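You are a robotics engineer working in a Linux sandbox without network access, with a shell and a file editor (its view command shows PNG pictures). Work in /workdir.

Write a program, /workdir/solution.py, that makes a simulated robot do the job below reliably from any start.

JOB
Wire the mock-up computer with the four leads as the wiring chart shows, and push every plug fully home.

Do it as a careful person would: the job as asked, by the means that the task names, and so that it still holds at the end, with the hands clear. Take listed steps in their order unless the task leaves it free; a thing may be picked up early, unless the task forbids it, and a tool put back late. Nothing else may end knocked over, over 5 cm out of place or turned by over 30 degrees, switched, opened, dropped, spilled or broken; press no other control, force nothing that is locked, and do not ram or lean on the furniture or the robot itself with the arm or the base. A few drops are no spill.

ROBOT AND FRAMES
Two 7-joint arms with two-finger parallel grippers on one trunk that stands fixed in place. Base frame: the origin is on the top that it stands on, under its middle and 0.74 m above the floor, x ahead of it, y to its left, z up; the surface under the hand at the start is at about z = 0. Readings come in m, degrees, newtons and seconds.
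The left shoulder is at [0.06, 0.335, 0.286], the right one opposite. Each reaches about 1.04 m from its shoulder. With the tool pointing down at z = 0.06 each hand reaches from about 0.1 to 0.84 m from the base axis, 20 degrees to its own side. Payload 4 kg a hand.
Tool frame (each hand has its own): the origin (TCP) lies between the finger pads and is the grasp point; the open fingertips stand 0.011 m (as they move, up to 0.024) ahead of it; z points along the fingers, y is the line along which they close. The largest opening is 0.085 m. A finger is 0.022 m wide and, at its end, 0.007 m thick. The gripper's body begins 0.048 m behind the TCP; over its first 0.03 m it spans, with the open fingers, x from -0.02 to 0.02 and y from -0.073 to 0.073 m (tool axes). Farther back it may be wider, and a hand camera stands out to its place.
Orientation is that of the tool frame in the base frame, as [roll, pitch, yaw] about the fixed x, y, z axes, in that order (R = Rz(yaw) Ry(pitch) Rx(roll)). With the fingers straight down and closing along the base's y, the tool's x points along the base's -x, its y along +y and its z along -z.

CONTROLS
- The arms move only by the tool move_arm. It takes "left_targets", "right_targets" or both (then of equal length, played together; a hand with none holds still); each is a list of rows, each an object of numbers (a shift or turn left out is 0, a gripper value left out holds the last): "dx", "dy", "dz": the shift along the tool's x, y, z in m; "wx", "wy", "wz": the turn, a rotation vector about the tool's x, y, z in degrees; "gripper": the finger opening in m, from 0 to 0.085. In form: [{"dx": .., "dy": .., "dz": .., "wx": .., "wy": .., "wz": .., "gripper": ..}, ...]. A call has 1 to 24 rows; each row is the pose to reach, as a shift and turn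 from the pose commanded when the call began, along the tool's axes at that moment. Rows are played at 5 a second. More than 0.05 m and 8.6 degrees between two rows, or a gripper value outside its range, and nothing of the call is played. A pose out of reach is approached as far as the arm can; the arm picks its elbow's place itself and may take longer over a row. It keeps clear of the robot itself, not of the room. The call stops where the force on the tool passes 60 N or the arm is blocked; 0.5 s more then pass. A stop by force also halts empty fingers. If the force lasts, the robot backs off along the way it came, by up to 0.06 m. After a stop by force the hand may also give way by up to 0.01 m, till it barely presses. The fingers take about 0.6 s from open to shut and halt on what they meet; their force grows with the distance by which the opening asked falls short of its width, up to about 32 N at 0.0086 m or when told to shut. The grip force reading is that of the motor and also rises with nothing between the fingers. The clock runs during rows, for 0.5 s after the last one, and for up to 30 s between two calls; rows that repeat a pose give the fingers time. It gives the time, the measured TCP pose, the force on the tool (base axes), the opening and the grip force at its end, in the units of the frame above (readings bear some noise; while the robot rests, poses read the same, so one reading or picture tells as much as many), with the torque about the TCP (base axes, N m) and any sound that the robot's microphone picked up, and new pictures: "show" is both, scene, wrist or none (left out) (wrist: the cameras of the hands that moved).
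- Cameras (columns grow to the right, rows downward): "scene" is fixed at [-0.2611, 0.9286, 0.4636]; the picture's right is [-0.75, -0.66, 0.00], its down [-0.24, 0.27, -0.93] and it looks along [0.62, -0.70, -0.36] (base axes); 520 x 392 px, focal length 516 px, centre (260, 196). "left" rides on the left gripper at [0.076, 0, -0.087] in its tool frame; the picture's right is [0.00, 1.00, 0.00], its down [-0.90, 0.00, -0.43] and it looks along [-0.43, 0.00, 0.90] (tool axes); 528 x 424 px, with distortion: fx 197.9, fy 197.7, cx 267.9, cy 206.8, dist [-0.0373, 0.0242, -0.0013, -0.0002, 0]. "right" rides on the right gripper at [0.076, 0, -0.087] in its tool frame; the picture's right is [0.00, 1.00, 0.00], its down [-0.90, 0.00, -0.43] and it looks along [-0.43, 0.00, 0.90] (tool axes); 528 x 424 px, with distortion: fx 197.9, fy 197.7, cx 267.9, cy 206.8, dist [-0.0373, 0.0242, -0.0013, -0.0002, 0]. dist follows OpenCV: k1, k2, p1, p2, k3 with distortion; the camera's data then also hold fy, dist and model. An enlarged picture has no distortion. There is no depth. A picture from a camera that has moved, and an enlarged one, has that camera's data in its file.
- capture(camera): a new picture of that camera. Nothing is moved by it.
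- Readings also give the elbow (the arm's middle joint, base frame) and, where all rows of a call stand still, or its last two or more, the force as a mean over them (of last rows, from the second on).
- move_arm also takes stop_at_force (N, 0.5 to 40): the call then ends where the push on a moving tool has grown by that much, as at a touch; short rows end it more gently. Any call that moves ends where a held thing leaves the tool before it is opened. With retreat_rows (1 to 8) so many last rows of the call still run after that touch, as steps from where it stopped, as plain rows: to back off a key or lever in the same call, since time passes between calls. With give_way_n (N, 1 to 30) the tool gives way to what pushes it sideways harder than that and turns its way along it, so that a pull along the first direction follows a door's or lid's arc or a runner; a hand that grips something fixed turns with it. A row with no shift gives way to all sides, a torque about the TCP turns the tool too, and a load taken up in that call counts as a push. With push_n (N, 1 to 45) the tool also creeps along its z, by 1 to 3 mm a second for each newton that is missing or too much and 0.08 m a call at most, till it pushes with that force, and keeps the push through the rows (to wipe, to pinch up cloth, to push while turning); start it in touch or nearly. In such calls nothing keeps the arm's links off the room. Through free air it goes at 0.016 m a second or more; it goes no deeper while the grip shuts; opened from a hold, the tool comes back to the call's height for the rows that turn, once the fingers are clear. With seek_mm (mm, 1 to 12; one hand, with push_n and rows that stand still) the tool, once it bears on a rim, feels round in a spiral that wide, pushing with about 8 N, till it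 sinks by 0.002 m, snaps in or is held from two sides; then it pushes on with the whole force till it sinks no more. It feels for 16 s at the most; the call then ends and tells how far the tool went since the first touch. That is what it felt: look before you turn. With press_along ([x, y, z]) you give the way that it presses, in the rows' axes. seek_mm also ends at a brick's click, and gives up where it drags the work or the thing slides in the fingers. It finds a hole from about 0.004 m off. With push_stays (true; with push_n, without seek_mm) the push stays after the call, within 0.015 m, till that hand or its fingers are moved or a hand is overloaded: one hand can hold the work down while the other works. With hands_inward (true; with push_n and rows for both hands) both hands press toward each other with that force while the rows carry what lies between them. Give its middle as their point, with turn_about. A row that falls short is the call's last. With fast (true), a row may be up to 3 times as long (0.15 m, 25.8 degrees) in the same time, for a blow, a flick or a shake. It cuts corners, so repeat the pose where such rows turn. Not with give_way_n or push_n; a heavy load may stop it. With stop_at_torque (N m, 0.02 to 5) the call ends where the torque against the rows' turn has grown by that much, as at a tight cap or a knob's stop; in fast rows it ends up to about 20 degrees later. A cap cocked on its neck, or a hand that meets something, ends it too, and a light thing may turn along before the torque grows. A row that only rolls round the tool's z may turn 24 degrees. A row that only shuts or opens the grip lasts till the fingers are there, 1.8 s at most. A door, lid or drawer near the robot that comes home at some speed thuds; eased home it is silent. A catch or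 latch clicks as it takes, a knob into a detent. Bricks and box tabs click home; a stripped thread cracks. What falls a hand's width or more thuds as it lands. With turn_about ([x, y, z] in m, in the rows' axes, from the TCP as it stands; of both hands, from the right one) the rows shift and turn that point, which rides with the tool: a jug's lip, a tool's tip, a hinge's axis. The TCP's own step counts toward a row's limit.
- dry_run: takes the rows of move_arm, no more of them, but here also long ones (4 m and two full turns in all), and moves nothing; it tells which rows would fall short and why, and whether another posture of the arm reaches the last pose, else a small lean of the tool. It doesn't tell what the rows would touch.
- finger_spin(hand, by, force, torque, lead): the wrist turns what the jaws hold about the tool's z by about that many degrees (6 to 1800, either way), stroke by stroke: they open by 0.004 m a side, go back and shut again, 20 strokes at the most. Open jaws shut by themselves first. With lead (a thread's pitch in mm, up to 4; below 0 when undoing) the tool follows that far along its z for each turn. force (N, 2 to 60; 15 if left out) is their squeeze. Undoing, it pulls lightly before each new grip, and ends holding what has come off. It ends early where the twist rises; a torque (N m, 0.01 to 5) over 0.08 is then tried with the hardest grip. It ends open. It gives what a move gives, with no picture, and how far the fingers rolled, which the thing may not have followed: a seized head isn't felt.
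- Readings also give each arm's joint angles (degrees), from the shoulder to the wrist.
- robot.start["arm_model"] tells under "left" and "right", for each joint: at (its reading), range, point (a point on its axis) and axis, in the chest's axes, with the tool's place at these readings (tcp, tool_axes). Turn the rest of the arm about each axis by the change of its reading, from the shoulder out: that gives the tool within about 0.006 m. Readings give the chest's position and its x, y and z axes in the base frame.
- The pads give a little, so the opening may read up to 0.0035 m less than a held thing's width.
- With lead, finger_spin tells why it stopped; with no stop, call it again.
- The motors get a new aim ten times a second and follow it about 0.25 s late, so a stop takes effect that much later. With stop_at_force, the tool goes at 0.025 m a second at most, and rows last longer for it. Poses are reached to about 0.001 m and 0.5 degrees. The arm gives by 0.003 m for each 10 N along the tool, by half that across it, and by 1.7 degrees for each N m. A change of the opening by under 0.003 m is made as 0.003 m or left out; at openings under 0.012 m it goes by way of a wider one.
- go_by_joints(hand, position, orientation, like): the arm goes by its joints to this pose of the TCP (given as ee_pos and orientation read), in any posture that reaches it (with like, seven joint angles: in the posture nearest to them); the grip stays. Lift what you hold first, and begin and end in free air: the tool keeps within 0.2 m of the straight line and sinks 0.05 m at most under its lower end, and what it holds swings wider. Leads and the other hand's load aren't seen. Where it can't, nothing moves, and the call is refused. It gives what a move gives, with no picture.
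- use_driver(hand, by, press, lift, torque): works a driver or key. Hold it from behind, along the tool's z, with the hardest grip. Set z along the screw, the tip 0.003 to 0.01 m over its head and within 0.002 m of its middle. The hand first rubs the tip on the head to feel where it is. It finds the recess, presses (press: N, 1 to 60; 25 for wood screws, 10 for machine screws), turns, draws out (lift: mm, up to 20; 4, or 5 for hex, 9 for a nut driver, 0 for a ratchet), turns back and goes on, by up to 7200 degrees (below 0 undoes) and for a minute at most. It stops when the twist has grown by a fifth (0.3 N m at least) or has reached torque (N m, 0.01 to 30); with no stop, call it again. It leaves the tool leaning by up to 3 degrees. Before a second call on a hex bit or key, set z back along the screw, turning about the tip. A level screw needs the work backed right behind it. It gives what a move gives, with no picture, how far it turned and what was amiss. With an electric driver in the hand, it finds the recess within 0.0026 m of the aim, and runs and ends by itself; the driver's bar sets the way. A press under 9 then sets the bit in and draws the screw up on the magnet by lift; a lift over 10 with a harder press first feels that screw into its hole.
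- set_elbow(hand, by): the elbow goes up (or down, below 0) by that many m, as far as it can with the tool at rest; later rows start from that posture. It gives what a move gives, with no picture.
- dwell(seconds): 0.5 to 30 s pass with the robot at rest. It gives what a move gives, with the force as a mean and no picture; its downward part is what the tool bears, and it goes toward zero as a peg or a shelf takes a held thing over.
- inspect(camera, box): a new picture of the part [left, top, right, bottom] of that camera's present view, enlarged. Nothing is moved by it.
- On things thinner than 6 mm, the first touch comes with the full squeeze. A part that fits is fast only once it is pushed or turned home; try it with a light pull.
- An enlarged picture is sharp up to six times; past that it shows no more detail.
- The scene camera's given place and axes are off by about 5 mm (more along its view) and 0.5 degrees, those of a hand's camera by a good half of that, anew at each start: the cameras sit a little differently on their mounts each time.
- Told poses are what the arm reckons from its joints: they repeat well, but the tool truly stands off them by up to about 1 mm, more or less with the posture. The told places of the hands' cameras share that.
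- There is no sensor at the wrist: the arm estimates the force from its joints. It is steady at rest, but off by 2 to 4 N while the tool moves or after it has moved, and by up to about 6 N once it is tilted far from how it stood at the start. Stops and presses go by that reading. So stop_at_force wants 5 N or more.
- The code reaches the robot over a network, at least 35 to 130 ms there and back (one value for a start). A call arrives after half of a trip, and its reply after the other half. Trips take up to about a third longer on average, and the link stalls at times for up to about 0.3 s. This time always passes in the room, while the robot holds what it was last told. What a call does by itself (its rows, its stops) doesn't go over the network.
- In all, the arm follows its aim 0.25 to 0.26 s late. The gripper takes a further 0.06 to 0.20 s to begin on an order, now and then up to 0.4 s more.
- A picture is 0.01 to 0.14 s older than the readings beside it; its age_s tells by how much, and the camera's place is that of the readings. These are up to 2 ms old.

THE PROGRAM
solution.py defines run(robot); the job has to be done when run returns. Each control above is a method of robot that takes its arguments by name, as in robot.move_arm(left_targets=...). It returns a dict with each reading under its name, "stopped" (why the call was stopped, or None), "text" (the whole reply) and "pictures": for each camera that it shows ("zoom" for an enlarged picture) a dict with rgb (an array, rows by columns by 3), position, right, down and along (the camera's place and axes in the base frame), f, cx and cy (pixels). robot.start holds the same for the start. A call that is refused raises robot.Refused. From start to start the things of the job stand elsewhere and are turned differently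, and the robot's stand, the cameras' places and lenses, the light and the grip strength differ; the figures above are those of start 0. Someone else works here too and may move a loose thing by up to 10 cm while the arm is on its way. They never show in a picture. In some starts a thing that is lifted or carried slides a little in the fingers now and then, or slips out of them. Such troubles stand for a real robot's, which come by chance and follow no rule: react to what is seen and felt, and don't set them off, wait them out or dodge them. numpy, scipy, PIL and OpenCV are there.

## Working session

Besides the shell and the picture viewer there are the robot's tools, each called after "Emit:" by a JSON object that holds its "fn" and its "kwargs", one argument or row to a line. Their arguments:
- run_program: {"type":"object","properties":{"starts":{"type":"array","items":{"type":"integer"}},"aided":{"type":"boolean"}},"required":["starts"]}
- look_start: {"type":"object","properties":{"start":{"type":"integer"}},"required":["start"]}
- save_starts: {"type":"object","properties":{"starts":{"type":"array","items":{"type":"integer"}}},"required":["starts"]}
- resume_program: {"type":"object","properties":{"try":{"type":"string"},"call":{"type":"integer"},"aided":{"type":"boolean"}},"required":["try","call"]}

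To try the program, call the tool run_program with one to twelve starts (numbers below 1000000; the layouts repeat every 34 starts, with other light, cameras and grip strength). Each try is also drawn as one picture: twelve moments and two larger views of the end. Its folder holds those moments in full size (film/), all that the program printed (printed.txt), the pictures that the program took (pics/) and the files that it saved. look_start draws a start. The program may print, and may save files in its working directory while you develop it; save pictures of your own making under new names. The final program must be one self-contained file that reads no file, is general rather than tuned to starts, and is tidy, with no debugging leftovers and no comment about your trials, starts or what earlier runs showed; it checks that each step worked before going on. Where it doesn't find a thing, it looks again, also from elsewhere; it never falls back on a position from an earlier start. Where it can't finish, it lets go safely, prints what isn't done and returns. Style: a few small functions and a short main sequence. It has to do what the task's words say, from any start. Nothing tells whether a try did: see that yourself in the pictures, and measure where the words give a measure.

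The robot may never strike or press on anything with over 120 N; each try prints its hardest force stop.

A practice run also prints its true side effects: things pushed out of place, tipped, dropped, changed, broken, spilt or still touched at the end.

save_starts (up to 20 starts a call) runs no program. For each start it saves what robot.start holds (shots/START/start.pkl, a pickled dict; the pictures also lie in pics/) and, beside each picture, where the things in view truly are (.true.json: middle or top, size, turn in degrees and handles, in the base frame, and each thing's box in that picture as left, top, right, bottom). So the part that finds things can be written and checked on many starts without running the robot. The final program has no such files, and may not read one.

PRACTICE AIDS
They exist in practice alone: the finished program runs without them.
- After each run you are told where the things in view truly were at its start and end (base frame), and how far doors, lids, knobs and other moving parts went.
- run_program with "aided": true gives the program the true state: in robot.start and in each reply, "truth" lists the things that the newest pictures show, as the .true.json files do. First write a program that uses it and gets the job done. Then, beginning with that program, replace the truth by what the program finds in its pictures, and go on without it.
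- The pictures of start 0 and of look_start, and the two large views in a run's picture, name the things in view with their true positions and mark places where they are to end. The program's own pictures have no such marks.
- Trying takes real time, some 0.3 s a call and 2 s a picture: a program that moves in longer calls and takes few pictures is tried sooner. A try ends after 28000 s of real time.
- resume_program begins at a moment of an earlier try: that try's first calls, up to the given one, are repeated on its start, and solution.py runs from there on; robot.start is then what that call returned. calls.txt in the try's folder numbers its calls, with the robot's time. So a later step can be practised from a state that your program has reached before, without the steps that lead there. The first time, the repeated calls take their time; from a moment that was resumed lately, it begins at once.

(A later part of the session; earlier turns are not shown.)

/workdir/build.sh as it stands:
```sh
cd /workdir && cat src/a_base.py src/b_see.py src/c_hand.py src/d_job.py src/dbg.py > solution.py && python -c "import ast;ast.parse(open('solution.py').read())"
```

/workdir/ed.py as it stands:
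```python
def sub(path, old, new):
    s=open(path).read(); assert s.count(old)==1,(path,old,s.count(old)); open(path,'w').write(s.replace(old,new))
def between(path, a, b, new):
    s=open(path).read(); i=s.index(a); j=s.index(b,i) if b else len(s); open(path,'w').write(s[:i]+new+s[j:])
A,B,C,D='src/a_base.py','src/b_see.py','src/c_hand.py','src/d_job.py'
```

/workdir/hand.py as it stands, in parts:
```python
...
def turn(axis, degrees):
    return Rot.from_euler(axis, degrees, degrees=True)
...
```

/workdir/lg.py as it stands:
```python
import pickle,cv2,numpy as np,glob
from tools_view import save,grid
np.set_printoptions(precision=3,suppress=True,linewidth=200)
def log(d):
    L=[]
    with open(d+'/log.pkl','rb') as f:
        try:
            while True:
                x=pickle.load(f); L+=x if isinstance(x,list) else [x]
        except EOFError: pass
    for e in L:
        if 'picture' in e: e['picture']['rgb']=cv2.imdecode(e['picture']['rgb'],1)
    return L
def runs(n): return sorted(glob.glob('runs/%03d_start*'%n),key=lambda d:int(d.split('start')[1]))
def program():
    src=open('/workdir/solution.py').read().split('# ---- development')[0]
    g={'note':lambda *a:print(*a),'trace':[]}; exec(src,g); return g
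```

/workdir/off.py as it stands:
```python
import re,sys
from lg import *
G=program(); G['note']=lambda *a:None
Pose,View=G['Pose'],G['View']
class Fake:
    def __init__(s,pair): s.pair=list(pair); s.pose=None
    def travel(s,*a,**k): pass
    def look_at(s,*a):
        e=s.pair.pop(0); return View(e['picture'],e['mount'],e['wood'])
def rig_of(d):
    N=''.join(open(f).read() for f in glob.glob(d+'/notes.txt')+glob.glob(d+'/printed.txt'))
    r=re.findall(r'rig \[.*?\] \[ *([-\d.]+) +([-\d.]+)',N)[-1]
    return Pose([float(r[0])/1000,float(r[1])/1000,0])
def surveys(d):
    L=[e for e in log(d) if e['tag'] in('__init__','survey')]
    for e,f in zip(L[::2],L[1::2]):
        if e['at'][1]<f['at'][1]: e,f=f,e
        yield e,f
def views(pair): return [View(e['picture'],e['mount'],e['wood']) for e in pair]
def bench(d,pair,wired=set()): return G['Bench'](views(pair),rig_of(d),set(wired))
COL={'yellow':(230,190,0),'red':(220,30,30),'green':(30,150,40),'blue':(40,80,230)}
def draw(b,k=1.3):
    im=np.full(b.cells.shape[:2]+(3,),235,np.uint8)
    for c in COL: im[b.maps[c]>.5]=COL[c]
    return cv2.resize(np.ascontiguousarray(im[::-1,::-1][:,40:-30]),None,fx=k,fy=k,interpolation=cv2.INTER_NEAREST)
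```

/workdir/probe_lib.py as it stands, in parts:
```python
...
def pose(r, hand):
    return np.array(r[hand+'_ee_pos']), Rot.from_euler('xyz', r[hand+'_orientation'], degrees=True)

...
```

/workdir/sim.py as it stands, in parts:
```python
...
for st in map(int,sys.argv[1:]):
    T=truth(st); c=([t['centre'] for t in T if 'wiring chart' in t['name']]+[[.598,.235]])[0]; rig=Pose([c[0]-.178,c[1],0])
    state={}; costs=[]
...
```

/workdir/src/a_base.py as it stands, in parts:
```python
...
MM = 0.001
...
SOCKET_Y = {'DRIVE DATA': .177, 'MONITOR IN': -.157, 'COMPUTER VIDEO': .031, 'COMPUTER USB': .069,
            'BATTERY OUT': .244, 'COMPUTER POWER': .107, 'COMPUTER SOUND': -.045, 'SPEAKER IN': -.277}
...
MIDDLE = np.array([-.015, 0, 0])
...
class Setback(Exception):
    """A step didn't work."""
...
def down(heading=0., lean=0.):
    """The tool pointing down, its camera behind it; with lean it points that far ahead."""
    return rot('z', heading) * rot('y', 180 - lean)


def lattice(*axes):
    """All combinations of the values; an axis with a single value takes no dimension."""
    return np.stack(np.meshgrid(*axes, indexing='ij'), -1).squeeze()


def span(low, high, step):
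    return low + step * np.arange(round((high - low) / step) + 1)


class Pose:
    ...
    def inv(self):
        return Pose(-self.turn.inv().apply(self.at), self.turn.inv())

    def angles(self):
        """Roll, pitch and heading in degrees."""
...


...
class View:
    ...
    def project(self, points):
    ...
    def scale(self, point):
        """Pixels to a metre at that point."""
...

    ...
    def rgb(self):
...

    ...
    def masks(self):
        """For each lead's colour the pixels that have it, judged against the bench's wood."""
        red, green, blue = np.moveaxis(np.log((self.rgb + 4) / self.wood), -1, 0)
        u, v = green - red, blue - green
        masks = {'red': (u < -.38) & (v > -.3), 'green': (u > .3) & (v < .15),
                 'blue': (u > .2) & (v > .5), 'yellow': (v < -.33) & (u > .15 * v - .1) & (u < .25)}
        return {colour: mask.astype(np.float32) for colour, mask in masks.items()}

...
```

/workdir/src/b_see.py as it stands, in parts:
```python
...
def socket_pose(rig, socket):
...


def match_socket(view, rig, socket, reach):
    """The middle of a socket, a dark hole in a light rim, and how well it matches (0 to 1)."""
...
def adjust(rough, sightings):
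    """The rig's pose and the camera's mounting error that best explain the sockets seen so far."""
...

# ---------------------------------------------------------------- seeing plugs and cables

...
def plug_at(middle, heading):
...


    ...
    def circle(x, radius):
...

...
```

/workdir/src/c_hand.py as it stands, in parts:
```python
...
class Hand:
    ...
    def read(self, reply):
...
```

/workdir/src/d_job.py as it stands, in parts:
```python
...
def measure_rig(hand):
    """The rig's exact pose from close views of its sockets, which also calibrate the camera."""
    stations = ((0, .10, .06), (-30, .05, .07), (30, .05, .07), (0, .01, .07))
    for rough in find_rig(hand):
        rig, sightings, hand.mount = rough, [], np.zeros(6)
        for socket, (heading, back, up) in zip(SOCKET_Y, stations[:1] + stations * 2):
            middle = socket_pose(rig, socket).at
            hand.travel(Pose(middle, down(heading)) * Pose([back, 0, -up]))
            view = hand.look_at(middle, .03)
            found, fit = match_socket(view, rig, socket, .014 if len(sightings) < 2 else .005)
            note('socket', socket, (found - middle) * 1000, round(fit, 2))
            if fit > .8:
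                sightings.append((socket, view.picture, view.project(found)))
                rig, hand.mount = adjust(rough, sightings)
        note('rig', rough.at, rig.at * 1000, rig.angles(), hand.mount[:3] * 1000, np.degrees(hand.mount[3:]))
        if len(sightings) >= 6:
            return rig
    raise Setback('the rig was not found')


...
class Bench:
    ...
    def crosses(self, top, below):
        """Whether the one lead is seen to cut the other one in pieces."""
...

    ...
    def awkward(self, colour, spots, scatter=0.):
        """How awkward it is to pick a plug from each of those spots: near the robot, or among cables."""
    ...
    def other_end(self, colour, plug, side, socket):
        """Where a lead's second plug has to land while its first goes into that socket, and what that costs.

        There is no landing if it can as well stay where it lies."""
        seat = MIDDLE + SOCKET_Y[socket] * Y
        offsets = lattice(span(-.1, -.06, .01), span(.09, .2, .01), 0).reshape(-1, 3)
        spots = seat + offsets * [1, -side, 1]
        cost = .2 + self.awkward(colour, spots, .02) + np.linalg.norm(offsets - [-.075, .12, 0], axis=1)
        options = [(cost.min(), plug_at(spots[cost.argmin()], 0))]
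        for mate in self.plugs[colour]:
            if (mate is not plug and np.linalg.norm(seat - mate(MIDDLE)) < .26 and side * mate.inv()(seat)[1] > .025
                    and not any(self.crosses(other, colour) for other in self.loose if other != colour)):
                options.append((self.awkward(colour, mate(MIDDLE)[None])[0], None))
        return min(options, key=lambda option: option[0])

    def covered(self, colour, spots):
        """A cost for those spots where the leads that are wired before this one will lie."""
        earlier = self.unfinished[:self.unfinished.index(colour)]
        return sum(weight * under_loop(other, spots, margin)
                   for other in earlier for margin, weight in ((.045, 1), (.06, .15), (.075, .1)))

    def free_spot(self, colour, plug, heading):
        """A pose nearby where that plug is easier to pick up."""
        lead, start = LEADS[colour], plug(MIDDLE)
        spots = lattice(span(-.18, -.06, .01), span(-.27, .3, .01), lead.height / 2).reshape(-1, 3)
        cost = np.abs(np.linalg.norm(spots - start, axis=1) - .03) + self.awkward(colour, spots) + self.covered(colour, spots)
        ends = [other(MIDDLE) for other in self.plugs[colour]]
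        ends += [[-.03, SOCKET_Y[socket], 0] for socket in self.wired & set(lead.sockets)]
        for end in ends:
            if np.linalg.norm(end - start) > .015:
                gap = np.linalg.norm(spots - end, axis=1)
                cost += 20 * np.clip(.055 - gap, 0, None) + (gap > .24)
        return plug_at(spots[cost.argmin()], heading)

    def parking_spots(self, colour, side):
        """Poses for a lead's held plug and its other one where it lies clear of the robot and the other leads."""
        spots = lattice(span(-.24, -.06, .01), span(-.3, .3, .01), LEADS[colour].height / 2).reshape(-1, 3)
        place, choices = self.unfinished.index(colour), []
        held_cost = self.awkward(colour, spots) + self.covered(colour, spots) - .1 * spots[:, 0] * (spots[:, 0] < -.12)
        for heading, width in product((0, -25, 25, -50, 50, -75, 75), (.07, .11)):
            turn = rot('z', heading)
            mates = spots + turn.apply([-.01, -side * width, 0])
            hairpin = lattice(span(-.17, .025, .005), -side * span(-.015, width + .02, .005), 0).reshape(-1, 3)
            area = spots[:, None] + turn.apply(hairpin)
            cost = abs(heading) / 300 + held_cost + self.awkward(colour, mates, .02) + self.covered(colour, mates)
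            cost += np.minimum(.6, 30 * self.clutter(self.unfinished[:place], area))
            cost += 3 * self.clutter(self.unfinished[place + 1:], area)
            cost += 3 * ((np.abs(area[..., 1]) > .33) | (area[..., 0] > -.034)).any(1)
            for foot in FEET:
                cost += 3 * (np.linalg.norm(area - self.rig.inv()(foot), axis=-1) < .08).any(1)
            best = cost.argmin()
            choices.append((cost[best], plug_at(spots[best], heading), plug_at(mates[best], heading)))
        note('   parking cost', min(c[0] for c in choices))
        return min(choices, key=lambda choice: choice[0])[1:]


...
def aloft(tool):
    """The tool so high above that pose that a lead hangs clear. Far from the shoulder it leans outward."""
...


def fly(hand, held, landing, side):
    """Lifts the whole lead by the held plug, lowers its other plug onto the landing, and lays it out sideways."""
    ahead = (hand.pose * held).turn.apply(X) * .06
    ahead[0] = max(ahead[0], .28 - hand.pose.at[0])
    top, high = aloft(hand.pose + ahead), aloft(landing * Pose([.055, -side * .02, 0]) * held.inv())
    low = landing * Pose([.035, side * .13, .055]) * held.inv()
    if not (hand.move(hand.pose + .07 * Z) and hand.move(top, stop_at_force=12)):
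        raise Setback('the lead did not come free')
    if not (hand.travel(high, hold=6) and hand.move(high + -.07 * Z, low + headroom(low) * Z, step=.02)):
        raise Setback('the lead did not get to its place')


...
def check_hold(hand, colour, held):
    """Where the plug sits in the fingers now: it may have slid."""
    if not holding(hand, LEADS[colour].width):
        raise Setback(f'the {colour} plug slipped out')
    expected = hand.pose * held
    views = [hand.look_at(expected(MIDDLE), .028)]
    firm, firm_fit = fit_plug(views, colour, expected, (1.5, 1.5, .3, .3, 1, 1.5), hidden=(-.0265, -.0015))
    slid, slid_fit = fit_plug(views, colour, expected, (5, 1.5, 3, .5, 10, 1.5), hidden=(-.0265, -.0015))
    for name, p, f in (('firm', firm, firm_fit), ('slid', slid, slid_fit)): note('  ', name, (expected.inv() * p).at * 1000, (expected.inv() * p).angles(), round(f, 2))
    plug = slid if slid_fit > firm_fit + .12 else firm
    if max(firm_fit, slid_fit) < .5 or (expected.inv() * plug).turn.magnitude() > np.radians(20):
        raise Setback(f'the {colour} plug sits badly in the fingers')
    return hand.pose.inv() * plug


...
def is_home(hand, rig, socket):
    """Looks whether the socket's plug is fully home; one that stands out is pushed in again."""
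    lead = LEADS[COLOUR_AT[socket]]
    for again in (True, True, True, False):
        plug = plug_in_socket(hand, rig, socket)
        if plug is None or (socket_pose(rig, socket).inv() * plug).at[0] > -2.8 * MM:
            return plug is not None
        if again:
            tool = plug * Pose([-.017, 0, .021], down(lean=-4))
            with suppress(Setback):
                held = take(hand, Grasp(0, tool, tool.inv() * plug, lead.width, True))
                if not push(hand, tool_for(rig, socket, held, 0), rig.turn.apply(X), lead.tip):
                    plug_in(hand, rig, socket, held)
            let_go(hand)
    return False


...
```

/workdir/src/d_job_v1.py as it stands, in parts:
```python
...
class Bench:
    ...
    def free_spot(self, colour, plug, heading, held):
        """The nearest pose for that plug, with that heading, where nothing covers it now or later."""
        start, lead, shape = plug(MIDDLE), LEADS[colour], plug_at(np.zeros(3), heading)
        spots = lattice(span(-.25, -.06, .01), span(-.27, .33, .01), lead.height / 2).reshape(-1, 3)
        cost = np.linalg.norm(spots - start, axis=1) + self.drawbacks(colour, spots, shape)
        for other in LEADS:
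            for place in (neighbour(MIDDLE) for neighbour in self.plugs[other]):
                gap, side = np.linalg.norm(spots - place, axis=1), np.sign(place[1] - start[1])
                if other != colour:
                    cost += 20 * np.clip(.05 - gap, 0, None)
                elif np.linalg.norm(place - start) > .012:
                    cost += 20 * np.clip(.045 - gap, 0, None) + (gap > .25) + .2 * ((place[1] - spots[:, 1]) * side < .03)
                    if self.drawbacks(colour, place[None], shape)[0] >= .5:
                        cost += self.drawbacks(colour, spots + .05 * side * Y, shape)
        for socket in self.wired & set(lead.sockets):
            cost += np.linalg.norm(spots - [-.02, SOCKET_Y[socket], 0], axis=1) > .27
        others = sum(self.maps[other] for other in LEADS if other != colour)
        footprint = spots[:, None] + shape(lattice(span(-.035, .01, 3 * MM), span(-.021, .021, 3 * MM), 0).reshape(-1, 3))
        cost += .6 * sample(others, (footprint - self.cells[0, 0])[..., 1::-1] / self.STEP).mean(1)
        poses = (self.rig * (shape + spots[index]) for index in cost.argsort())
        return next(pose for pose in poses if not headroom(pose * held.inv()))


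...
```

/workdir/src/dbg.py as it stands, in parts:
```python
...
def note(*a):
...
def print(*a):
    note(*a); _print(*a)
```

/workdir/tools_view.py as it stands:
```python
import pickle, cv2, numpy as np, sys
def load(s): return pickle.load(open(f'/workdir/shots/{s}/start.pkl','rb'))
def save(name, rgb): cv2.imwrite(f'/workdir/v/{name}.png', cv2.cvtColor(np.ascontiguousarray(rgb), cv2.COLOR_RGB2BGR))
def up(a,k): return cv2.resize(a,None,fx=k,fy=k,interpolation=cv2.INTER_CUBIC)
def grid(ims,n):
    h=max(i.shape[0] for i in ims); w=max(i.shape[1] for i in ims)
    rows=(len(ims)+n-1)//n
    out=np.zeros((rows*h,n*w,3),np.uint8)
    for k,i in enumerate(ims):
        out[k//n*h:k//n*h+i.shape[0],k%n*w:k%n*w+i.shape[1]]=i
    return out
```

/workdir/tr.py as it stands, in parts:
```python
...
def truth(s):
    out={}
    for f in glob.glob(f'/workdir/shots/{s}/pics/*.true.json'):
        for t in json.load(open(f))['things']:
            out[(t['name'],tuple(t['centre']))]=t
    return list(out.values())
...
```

View /workdir/v/s.png

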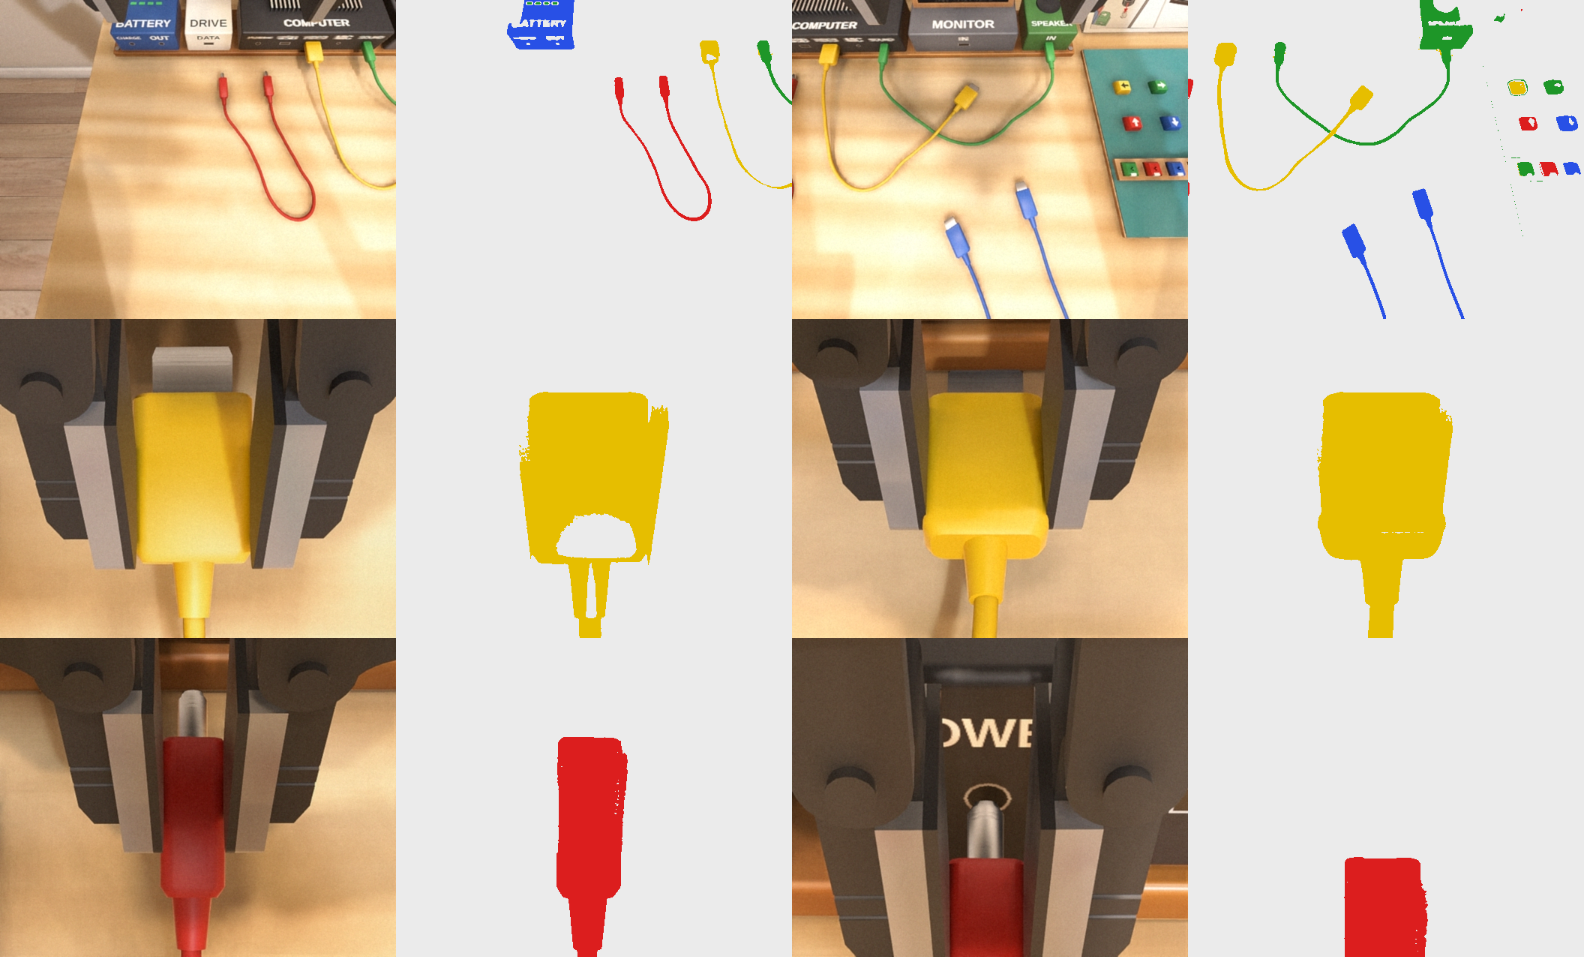

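```bash
cd /workdir && grep -A6 -E '== yellow WIRE call (169|255) ' runs/021_start{1,3}/notes.txt -h | cut -c1-160; sed -n 1,14p runs/021_start9/moves.txt | cut -c1-150; grep -E '^(socket|rig)' runs/021_start9/notes.txt; python - <<'E'
import re
from lg import *
G=program(); R={}
for d in runs(21)+runs(19)+runs(17):
    for l in open(d+'/notes.txt'):
        if l.strip().startswith('home?'):
            s=l.split('[')[0].strip()[6:]; v=[float(x) for x in re.findall(r'-?\d+\.?\d*',l.split('[',1)[1])]
            if v[-1]>.6: R.setdefault(G['COLOUR_AT'][s],[]).append(v[0])
for c,v in R.items(): v=np.sort(v); print(c,len(v),v[:8],np.median(v),v[-3:])
E
grep -B8 -A4 'home? .*\[ *-2.9' runs/021_start25/notes.txt | cut -c1-200
```

```text
== yellow WIRE call 169 t 303.7 {'red': [], 'blue': ['red']}
ends [(0.13, -1, False)]
close yellow [321.4 186.1 9.3] [ 89.6 -0.1 -59.8] 0.91
grasp 2.32 11.0 False (0, -16, 0, 0, 0)
-> set_aside MONITOR IN -1
took 10.8 [-0.738 0.015 0.082]
aside yellow [-0.08 -0.15 0.012] -30.0 0.06 -40
--
== yellow WIRE call 255 t 399.1 {'blue': []}
ends [(0.22, -1, False)]
close yellow [314.7 -63.3 5.1] [ 2.8 4.1 -35.3] 0.7
grasp 2.48 21.0 False (0, 24, 0, 0, 0)
-> set_aside MONITOR IN -1
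took 20.7 [0.02 0.238 0.137]
aside yellow [-0.12 -0.06 0.006] -30.0 0.06 0
1 4 <module><_run_code [437 519 359] [0 0 0] q[-3 16 33 80 -9 86 -144] f[0 0 0] o85.2  
2 9 take_posture<<module> [330 300 359] [0 0 0] q[-57 -8 -53 101 -7 84 -175] f[1 0 -1] o85.2  
3 18 take_posture<<module><_run_cod [330 50 330] [0 0 0] q[0 22 -65 89 -160 -82 -66] f[0 0 -1] o85.2  
4 20 travel<find_rig<measure_rig [379 200 360] [0 0 0] q[-34 13 -70 91 -168 -85 -36] f[0 -1 0] o85.2  
6 23 travel<find_rig<measure_rig [335 193 270] [0 0 0] q[-36 12 -72 109 -168 -68 -40] f[0 0 0] o85.2  
8 26 travel<measure_rig [321 370 94] [0 0 0] q[-47 26 -49 136 -142 -32 -33] f[0 0 1] o85.2  
10 29 travel<measure_rig [320 32 93] [0 0 0] q[19 37 -43 112 -144 -45 -84] f[-2 0 0] o85.2  
12 32 travel<measure_rig [376 246 104] [0 0 -30] q[-26 35 -57 124 -138 -44 -29] f[0 -1 0] o85.2  
14 35 travel<measure_rig [376 233 104] [0 0 30] q[-13 28 -40 124 -151 -38 -77] f[0 1 0] o85.2  
16 37 travel<measure_rig [408 433 104] [0 0 0] q[-51 34 -49 118 -142 -44 -22] f[-1 0 0] o85.2  
18 40 travel<measure_rig [318 296 95] [0 0 0] q[-30 25 -49 136 -143 -32 -48] f[-1 0 0] o85.2  
20 42 travel<measure_rig [374 168 104] [0 0 -30] q[-11 36 -54 119 -139 -46 -38] f[-1 1 0] o85.2  
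22 45 travel<measure_rig [375 -115 104] [0 0 30] q[37 48 -33 81 -152 -60 -106] f[-1 0 0] o85.2  
24 49 travel<find_rig<measure_rig [380 351 360] [0 0 0] q[-61 5 -62 94 -175 -83 -1] f[-1 -1 -1] o85.2  
socket DRIVE DATA [ 0. -4.4 -2. ] 0.94
socket MONITOR IN [-0. 0.1 -0.5] 0.93
socket COMPUTER VIDEO [-0. 0.8 3.8] 0.57
socket COMPUTER USB [-0. 0.5 -0.8] 0.91
socket BATTERY OUT [-0. 0.1 4.2] 0.7
socket COMPUTER POWER [-0. 0.2 0. ] 0.77
socket COMPUTER SOUND [-0. 1.2 3.4] 0.88
socket SPEAKER IN [-0. 0.1 0.5] 0.96
rig [0.421 0.193 0. ] [419.2 186.8 0. ] [0. 0. 0.045] [-2.2 -1.2 -3.1] [0.021 0.072 0.332]
socket DRIVE DATA [ 0. 0.8 -2.1] 0.93
socket MONITOR IN [ 0. -0.1 -0.5] 0.94
socket COMPUTER VIDEO [-0. 0.5 3. ] 0.66
socket COMPUTER USB [-0. 0.8 -0.7] 0.92
socket BATTERY OUT [-0. 0.4 4.5] 0.72
socket COMPUTER POWER [ 0. -0.1 -0.1] 0.8
socket COMPUTER SOUND [-0. 1.3 3.6] 0.88
socket SPEAKER IN [ 0. -0.1 0.2] 0.97
rig [0.421 0.188 0. ] [419.2 186.4 0. ] [0. 0. 0.049] [-2.5 -1.4 -4.2] [-0.007 0.088 0.261]
green 65 [-6.8   -1.    -0.575 -0.574 -0.376 -0.342 -0.339 -0.307] 0.163 [0.895 1.    1.3  ]
red 61 [-2.9   -2.4   -0.692 -0.568 -0.555 -0.419 -0.409 -0.404] 0.048 [0.815 0.833 0.849]
yellow 67 [-4.3   -0.955 -0.947 -0.676 -0.663 -0.601 -0.581 -0.527] -0.14 [0.441 0.611 0.684]
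blue 56 [-0.765 -0.634 -0.521 -0.452 -0.452 -0.38  -0.359 -0.33 ] -0.0305 [0.649 0.674 0.723]
aim (0, 0) [0. 0. 0.3] 0.83
push True 0.4/1(0,0) 2.4/4(0,0) 3.1/7(-1,-1) 4.1/10(0,2) 4.6/12(0,0) 5.6/16(-2,2) 9.1/13(0,1)
home? COMPUTER USB [-0.765 -0.2 0.528] [-0.7 -1.2 0.2] 0.93
home? SPEAKER IN [-0.19 0.104 0.692] [-0.8 -1.2 -0.7] 0.95
home? MONITOR IN [-0.122 -0.091 0.17 ] [0.264 0.27 0.06 ] 0.95
home? COMPUTER SOUND [ 0.026 -0.211 0.798] [-0.4 -1.4 0.5] 0.95
home? COMPUTER VIDEO [-0.215 0.078 0.103] [-0.69 -0.434 0.129] 0.94
home? COMPUTER USB [-0.359 -0.41 0.566] [-0.5 -1.1 0.2] 0.94
home? COMPUTER POWER [-2.9 -0.1 0.5] [ 1.4 0.6 -2.4] 0.95
took 11.9 [ 0.467 0.456 -0.303]
push True 5.9/5(0,0) 6.9/8(3,1) 8.9/9(1,0) 9.0/13(1,4) 9.1/19(2,3) 9.1/23(0,1) 9.1/26(-1,2) 9.1/30(-1,4)
home? COMPUTER POWER [ 0.057 -0.298 0.423] [-0.088 0.575 -0.058] 0.95
home? DRIVE DATA [-0.234 0.221 0.452] [-0.6 -1.1 0.4] 0.95
```

```bash
cd /workdir && grep -hE '^(socket|rig)' runs/021_start15/notes.txt runs/017_start9/notes.txt | cut -c1-100; for d in runs/021_*; do echo $d $(grep -E '^socket' $d/notes.txt | awk '{print $NF}'); done; cat > t17.py <<'E'
from off import *
ims=[]
for s in (9,15):
  d='runs/021_start%d'%s; L=log(d); rig=rig_of(d)
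  for e,k in zip([e for e in L if e['tag']=='measure_rig'][:8],G['SOCKET_Y']):
    v=View(e['picture'],e['mount'],e['wood']); im=np.ascontiguousarray(e['picture']['rgb']); p=v.project(G['socket_pose'](rig,k).at)
    cv2.circle(im,tuple(int(x) for x in p),2,(255,0,255),-1); ims.append(cv2.resize(np.ascontiguousarray(im[::-1,::-1]),None,fx=.5,fy=.5,interpolation=cv2.INTER_AREA))
save('s',grid(ims,4))
E
python t17.py
```

```text
socket DRIVE DATA [ 0. -6.4 -2.8] 0.94
socket MONITOR IN [-0.001 0.5 -0.4 ] 0.93
socket COMPUTER VIDEO [-0. 3.6 -2.5] 0.48
socket COMPUTER USB [ 0. -3.5 4. ] 0.58
socket BATTERY OUT [-0. 4.6 2.6] 0.26
socket COMPUTER POWER [ 0.001 -0.4 0.6 ] 0.79
socket COMPUTER SOUND [-0. 3.4 3.6] 0.83
socket SPEAKER IN [-0. 0.2 2.3] 0.93
rig [0.368 0.34 0. ] [368.7 335.7 0. ] [0. 0. 0.088] [ 0.5 0.8 -2.3] [ 0.178 -0.134 0.375]
socket DRIVE DATA [ 0. -1.5 -3. ] 0.95
socket MONITOR IN [-0.002 0.8 -0.8 ] 0.94
socket COMPUTER VIDEO [-0. 1.3 0.1] 0.9
socket COMPUTER USB [ 0. -0.1 -0.1] 0.93
socket BATTERY OUT [ 0. -0.2 0.7] 0.92
socket COMPUTER POWER [-0. -0.4 -0.3] 0.95
socket COMPUTER SOUND [ 0. 0.4 -0.3] 0.96
socket SPEAKER IN [ 0. 1. -0.3] 0.96
rig [0.369 0.335 0. ] [369.2 335.2 0. ] [ 0. 0. -0.026] [ 0.8 1.6 -1.1] [ 0.151 -0.051 0.164]
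socket DRIVE DATA [ 0. -1.2 -2. ] 0.92
socket MONITOR IN [ 0. 0. -0.6] 0.93
socket COMPUTER VIDEO [0. 0.6 3.1] 0.65
socket COMPUTER USB [ 0. 0.6 -1. ] 0.92
socket BATTERY OUT [0. 0.4 3.6] 0.73
socket COMPUTER POWER [-0. -0.2 0. ] 0.8
socket COMPUTER SOUND [0. 1.3 3.5] 0.88
socket SPEAKER IN [0. 0. 0.2] 0.97
rig [0.421 0.19 0. ] [419.6 186.3 0. ] [0. 0. 0.01] [-2.7 -1. -3.6] [0.006 0.098 0.301]
runs/021_start0 0.94 0.96 0.93 0.95 0.95 0.96 0.96 0.96
runs/021_start1 0.91 0.95 0.88 0.89 0.9 0.91 0.94 0.93
runs/021_start12 0.93 0.97 0.94 0.95 0.97 0.95 0.97 0.96
runs/021_start15 0.94 0.93 0.48 0.58 0.26 0.79 0.83 0.93 0.95 0.94 0.9 0.93 0.92 0.95 0.96 0.96
runs/021_start24 0.93 0.97 0.92 0.93 0.93 0.93 0.96 0.95
runs/021_start25 0.91 0.97 0.91 0.96 0.96 0.96 0.97 0.97
runs/021_start3 0.94 0.95 0.93 0.91 0.93 0.96 0.96 0.96
runs/021_start9 0.94 0.93 0.57 0.91 0.7 0.77 0.88 0.96 0.93 0.94 0.66 0.92 0.72 0.8 0.88 0.97
```

View /workdir/v/s.png

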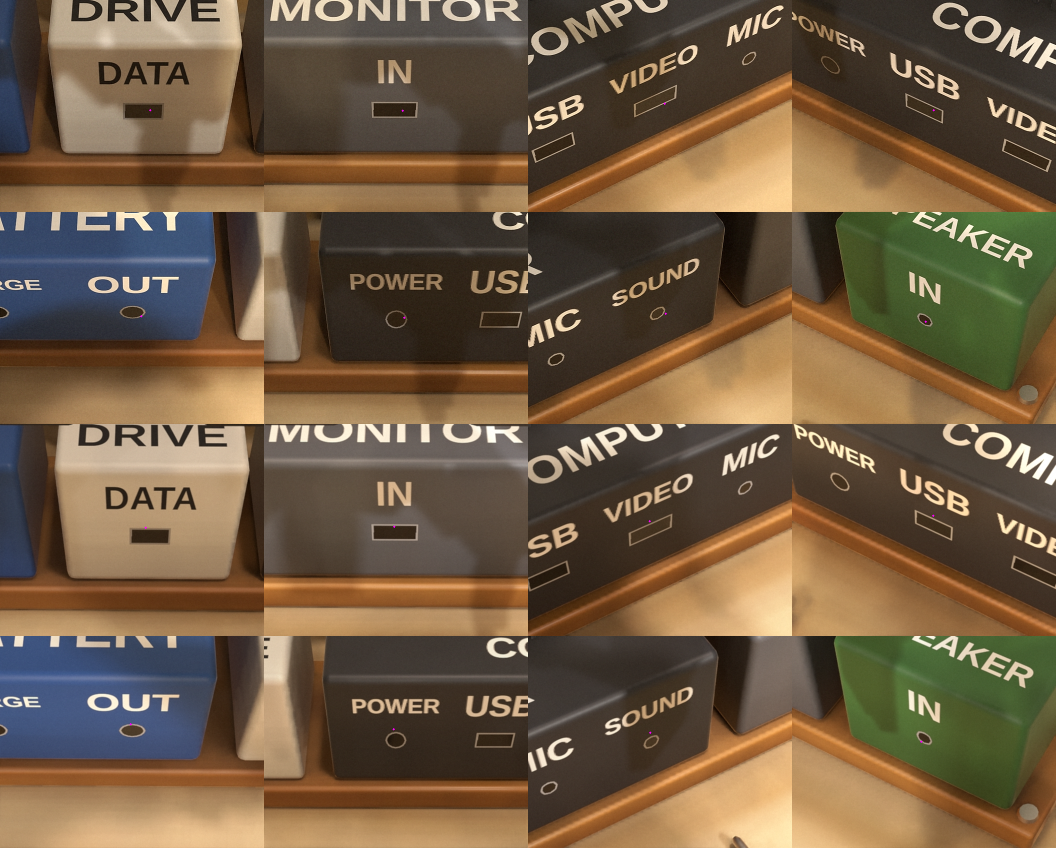

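```bash
cd /workdir && cat > t18.py <<'E'
from off import *
SY=G['SOCKET_Y']
def solve(rough,pictures):
    rig,mount=rough,np.zeros(6); out=[]
    for count,reach,least in ((2,.014,.7),(8,.008,.45),(8,.005,.6),(8,.002,.8)):
        sightings=[]; fits=[]
        for socket,picture in list(pictures.items())[:count]:
            view=View(picture,mount)
            found,fit=G['match_socket'](view,rig,socket,reach); fits.append(fit)
            if fit>least: sightings.append((socket,picture,view.project(found)))
        rig,mount=G['adjust'](rough,sightings); out.append('%d/%.2f'%(len(sightings),min(fits)))
    res=[np.linalg.norm(View(p,mount).project(G['socket_pose'](rig,s).at)-px)/View(p,mount).scale(G['socket_pose'](rig,s).at)*1000 for s,p,px in sightings]
    return rig,mount,out,max(res)
for d in runs(15)+runs(17)+runs(19)+runs(21):
    try:
        L=[e for e in log(d) if e['tag']=='measure_rig']
        N=''.join(open(f).read() for f in glob.glob(d+'/notes.txt')+glob.glob(d+'/printed.txt'))
    except Exception as e: continue
    for k,r in enumerate(re.findall(r'rig \[ *([-\d.]+) +([-\d.]+)',N)[:len(L)//8]):
        rough=Pose([float(r[0]),float(r[1]),0])
        rig,mount,out,res=solve(rough,dict(zip(SY,[e['picture'] for e in L[8*k:8*k+8]])))
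        print(d[5:],(rig.at[:2]*1000).round(1),'rough',((rough.at-rig.at)[:2]*1000).round(0),(mount[:3]*1000).round(1),out,round(res,2))
E
time python t18.py
```

```text
017_start0 [419.2 385.3] rough [ 2. -0.] [ 0.1 -0.2  3.6] ['2/0.93', '8/0.92', '8/0.94', '8/0.94'] 0.21
017_start1 [419.5 335.6] rough [ 4. -2.] [-1.4 -0.2  3.8] ['2/0.91', '8/0.87', '8/0.86', '8/0.85'] 0.43
017_start3 [419.5  35.3] rough [-1. -3.] [2.5 1.2 1.1] ['2/0.94', '8/0.92', '8/0.91', '8/0.91'] 0.25
017_start9 [419.5 186.2] rough [2. 4.] [-2.7 -1.1 -3.7] ['2/0.92', '8/0.65', '8/0.90', '8/0.90'] 0.16
017_start15 [369.5 335.3] rough [-3.  1.] [0.4 0.9 0. ] ['2/0.93', '8/0.63', '8/0.86', '8/0.86'] 0.51
017_start15 [369.2 335.4] rough [3. 7.] [ 0.7  1.1 -1. ] ['2/0.92', '8/0.90', '8/0.90', '8/0.90'] 0.34
017_start25 [369.3 185.8] rough [5. 2.] [ 0.9 -2.4  0.7] ['2/0.91', '8/0.90', '8/0.91', '8/0.91'] 0.2
019_start0 [419.2 385.1] rough [ 2. -0.] [ 0.1 -0.2  3.9] ['2/0.93', '8/0.92', '8/0.93', '8/0.93'] 0.24
019_start1 [419.5 335.7] rough [ 3. -2.] [-1.3 -0.7  3.1] ['2/0.91', '8/0.89', '8/0.86', '8/0.86'] 0.31
019_start3 [419.4  35.2] rough [-0. -5.] [1.9 1.1 0.8] ['2/0.94', '8/0.90', '8/0.91', '8/0.91'] 0.11
019_start12 [418.6  36.2] rough [1. 1.] [-0.5 -1.9  0.9] ['2/0.93', '8/0.92', '8/0.93', '8/0.93'] 0.3
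019_start24 [421.5  36.5] rough [ 1. -4.] [-0.1  1.1  0.8] ['2/0.93', '5/0.00', '5/0.00', '5/0.00'] 0.11
019_start25 [369.6 185.7] rough [5. 1.] [ 1.  -2.6  1.9] ['2/0.92', '8/0.91', '8/0.91', '8/0.91'] 0.28
021_start0 [419.  385.1] rough [ 2. -2.] [ 0.1 -0.5  2.9] ['2/0.94', '8/0.92', '8/0.95', '8/0.94'] 0.27
021_start1 [419.8 335.5] rough [ 3. -2.] [-1.3 -0.2  4.1] ['2/0.91', '8/0.88', '8/0.85', '8/0.84'] 0.38
021_start3 [419.3  35.5] rough [-0. -5.] [2.1 0.9 0.4] ['2/0.94', '8/0.92', '8/0.91', '8/0.91'] 0.22
021_start9 [419.1 186.4] rough [2. 7.] [-2.  -1.5 -3.9] ['2/0.94', '8/0.61', '8/0.90', '8/0.89'] 0.24
021_start9 [419.3 186.2] rough [2. 2.] [-2.6 -1.4 -5.1] ['2/0.93', '8/0.66', '8/0.91', '8/0.91'] 0.18
021_start12 [418.4  36.1] rough [ 2. -0.] [-0.3 -1.8  1.3] ['2/0.93', '8/0.92', '8/0.93', '8/0.93'] 0.2
021_start15 [369.1 335.3] rough [-1.  5.] [ 0.5  0.9 -2.7] ['2/0.94', '8/0.48', '8/0.93', '8/0.93'] 0.44
021_start15 [369.2 335.2] rough [-0. -0.] [ 0.8  1.5 -1.1] ['2/0.95', '8/0.89', '8/0.91', '8/0.91'] 0.56
021_start24 [419.8  36.6] rough [ 3. -4.] [ 1.  -0.6  2. ] ['2/0.93', '8/0.92', '8/0.90', '8/0.90'] 0.34
021_start25 [369.5 186. ] rough [5. 2.] [ 1.1 -2.2  1.1] ['2/0.91', '8/0.91', '8/0.92', '8/0.92'] 0.2
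real	1m2.058s
user	0m58.580s
sys	0m3.240s
```

```bash
cd /workdir && python - <<'E'
from ed import *
between(A,"        masks = {'red'","        return {colour: mask","""        glare = self.rgb[..., 0] > 250
        masks = {'red': (u < -.38) & (v > -.3), 'green': (u > .3) & (v < .15), 'blue': (u > .2) & (v > .5),
                 'yellow': (v < -.33 + .15 * glare) & (u > .15 * v - .1) & (u < .25)}
""")
sub(B,"# ---------------------------------------------------------------- seeing plugs",'''def fit_rig(rough, pictures):
    """The rig's pose and the mounting error from a picture of each socket, in ever narrower searches."""
    rig, mount = rough, np.zeros(6)
    for count, reach, least in ((2, .014, .7), (8, .008, .45), (8, .005, .6), (8, .002, .8)):
        sightings = []
        for socket, picture in zip(SOCKET_Y, pictures[:count]):
            view = View(picture, mount)
            found, fit = match_socket(view, rig, socket, reach)
            if fit > least:
                sightings.append((socket, picture, view.project(found)))
        rig, mount = adjust(rough, sightings)
    return rig, mount, len(sightings)


# ---------------------------------------------------------------- seeing plugs''')
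between(D,"        rig, sightings, hand.mount = rough","    raise Setback('the rig was not found')","""        pictures = []
        for socket, (heading, back, up) in zip(SOCKET_Y, stations[:1] + stations * 2):
            middle = socket_pose(rough, socket).at
            hand.travel(Pose(middle, down(heading)) * Pose([back, 0, -up]))
            pictures.append(hand.look_at(middle, .03).picture)
        rig, mount, found = fit_rig(rough, pictures)
        note('rig', rough.at, rig.at * 1000, rig.angles(), mount[:3] * 1000, np.degrees(mount[3:]), found)
        if found >= 6:
            hand.mount = mount
            return rig
""")
between(D,"        offsets = lattice(span(-.1, -.06","    def covered(","""        offsets = lattice(span(-.11, -.07, .01), span(.1, .2, .01), 0).reshape(-1, 3)
        spots = seat + offsets * [1, -side, 1]
        cost = .2 + self.awkward(colour, spots, .015) + np.linalg.norm(offsets - [-.085, .12, 0], axis=1)
        options = [(cost.min(), plug_at(spots[cost.argmin()], 0))]
        crossed = any(self.crosses(other, colour) for other in self.loose if other != colour)
        for mate in self.plugs[colour]:
            way = seat - mate(MIDDLE)
            spread = min(side * way[1], side * mate.inv()(seat)[1] + .015)
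            if mate is not plug and not crossed and spread > .04 and np.linalg.norm(way) < .26:
                options.append((self.awkward(colour, mate(MIDDLE)[None])[0] + abs(spread - .14) / 2, None))
        return min(options, key=lambda option: option[0])

""")
between(D,"        ends = [other(MIDDLE) for other in self.plugs[colour]]","        return plug_at(spots[cost.argmin()], heading)","""        for socket in self.wired & set(lead.sockets):
            way = spots - MIDDLE - SOCKET_Y[socket] * Y
            across = way[:, 1] * (-1 if socket == lead.sockets[0] else 1)
            cost += (np.linalg.norm(way, axis=1) > .24) + .1 * (across < 0) + .5 * (np.abs(across) < .05)
""")
sub(D,"mates = spots + turn.apply([-.01, -side * width, 0])","mates = spots + turn.apply([-.03, -side * width, 0])")
sub(D,"product((0, -25, 25, -50, 50, -75, 75), (.07, .11))","product((0, -25, 25, -50, 50, -75, 75), (.08, .12))")
sub(D,"self.awkward(colour, mates, .02) + self.covered(colour, mates)","self.awkward(colour, mates, .015) + self.covered(colour, mates)")
sub(D,"aloft(landing * Pose([.055, -side * .02, 0]) * held.inv())","aloft(landing * Pose([.073, -side * .012, 0]) * held.inv())")
sub(D,"low = landing * Pose([.035, side * .13, .055])","low = landing * Pose([.05, side * .135, .055])")
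between(D,"    plug = slid if slid_fit","    return hand.pose.inv() * plug","""    plug = slid if slid_fit > firm_fit + .12 else firm
    change = expected.inv() * plug
    if max(firm_fit, slid_fit) < .5 or change(MIDDLE)[2] < -3.5 * MM or change.turn.magnitude() > np.radians(15):
        raise Setback(f'the {colour} plug has slid in the fingers')
""")
sub(D,"> -2.8 * MM","> -1.6 * MM")
E
sh build.sh; python - <<'E'
from off import *
import json
ims=[]
for s in range(34):
    f=glob.glob('shots/%d/pics/*scene.png'%s)[0]; T=json.load(open(f.replace('.png','.true.json')))
    T=T if isinstance(T,list) else T.get('things',T)
    b=[t['box'] for t in T if 'wiring chart' in t['name']]
    im=cv2.imread(f)[...,::-1]
    l,t,r,bt=[int(x) for x in b[0]] if b else (0,0,520,392)
    ims.append(cv2.resize(np.ascontiguousarray(im[max(0,t):bt,max(0,l):r]),(200,160),interpolation=cv2.INTER_CUBIC))
save('s',grid(ims,7))
# false yellow from the glare rule
for d in runs(21):
    n=[]
    for e in log(d)[2:]:
        v=View(e['picture'],e['mount'],e['wood']); r,g,b=np.moveaxis(np.log((v.rgb+4)/v.wood),-1,0)
        new=(v.masks['yellow']>.5)&(b-g>=-.33); old=(v.masks['yellow']>.5)&~new
        far=new&(cv2.dilate(np.uint8(old),np.ones((41,41)))==0); n.append((int(far.sum()),e['tag'],e['call']))
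    print(d,v.wood,sorted(n)[-3:])
E
```

```text
runs/021_start0 [180.909 141.704 106.003] [(0, 'survey', 346), (0, 'survey', 348), (64, 'plug_in', 105)]
runs/021_start1 [186.692 146.617 103.935] [(0, 'survey', 332), (0, 'survey', 334), (50, 'plug_in', 73)]
runs/021_start3 [188.672 145.848  96.27 ] [(0, 'survey', 349), (0, 'survey', 351), (26, 'plug_in', 69)]
runs/021_start9 [188.456 150.1   101.435] [(0, 'survey', 311), (0, 'survey', 348), (0, 'survey', 350)]
runs/021_start12 [165.559 135.445  91.815] [(0, 'survey', 297), (0, 'survey', 334), (0, 'survey', 336)]
runs/021_start15 [221.18  177.97  129.661] [(16, 'look_closely', 76), (112, 'plug_in', 89), (198, 'measure_rig', 31)]
runs/021_start24 [245.277 195.676 139.319] [(16, 'check_hold', 172), (39, 'plug_in', 327), (137, 'measure_rig', 21)]
runs/021_start25 [182.103 145.063 100.355] [(0, 'survey', 382), (0, 'survey', 419), (0, 'survey', 421)]
```

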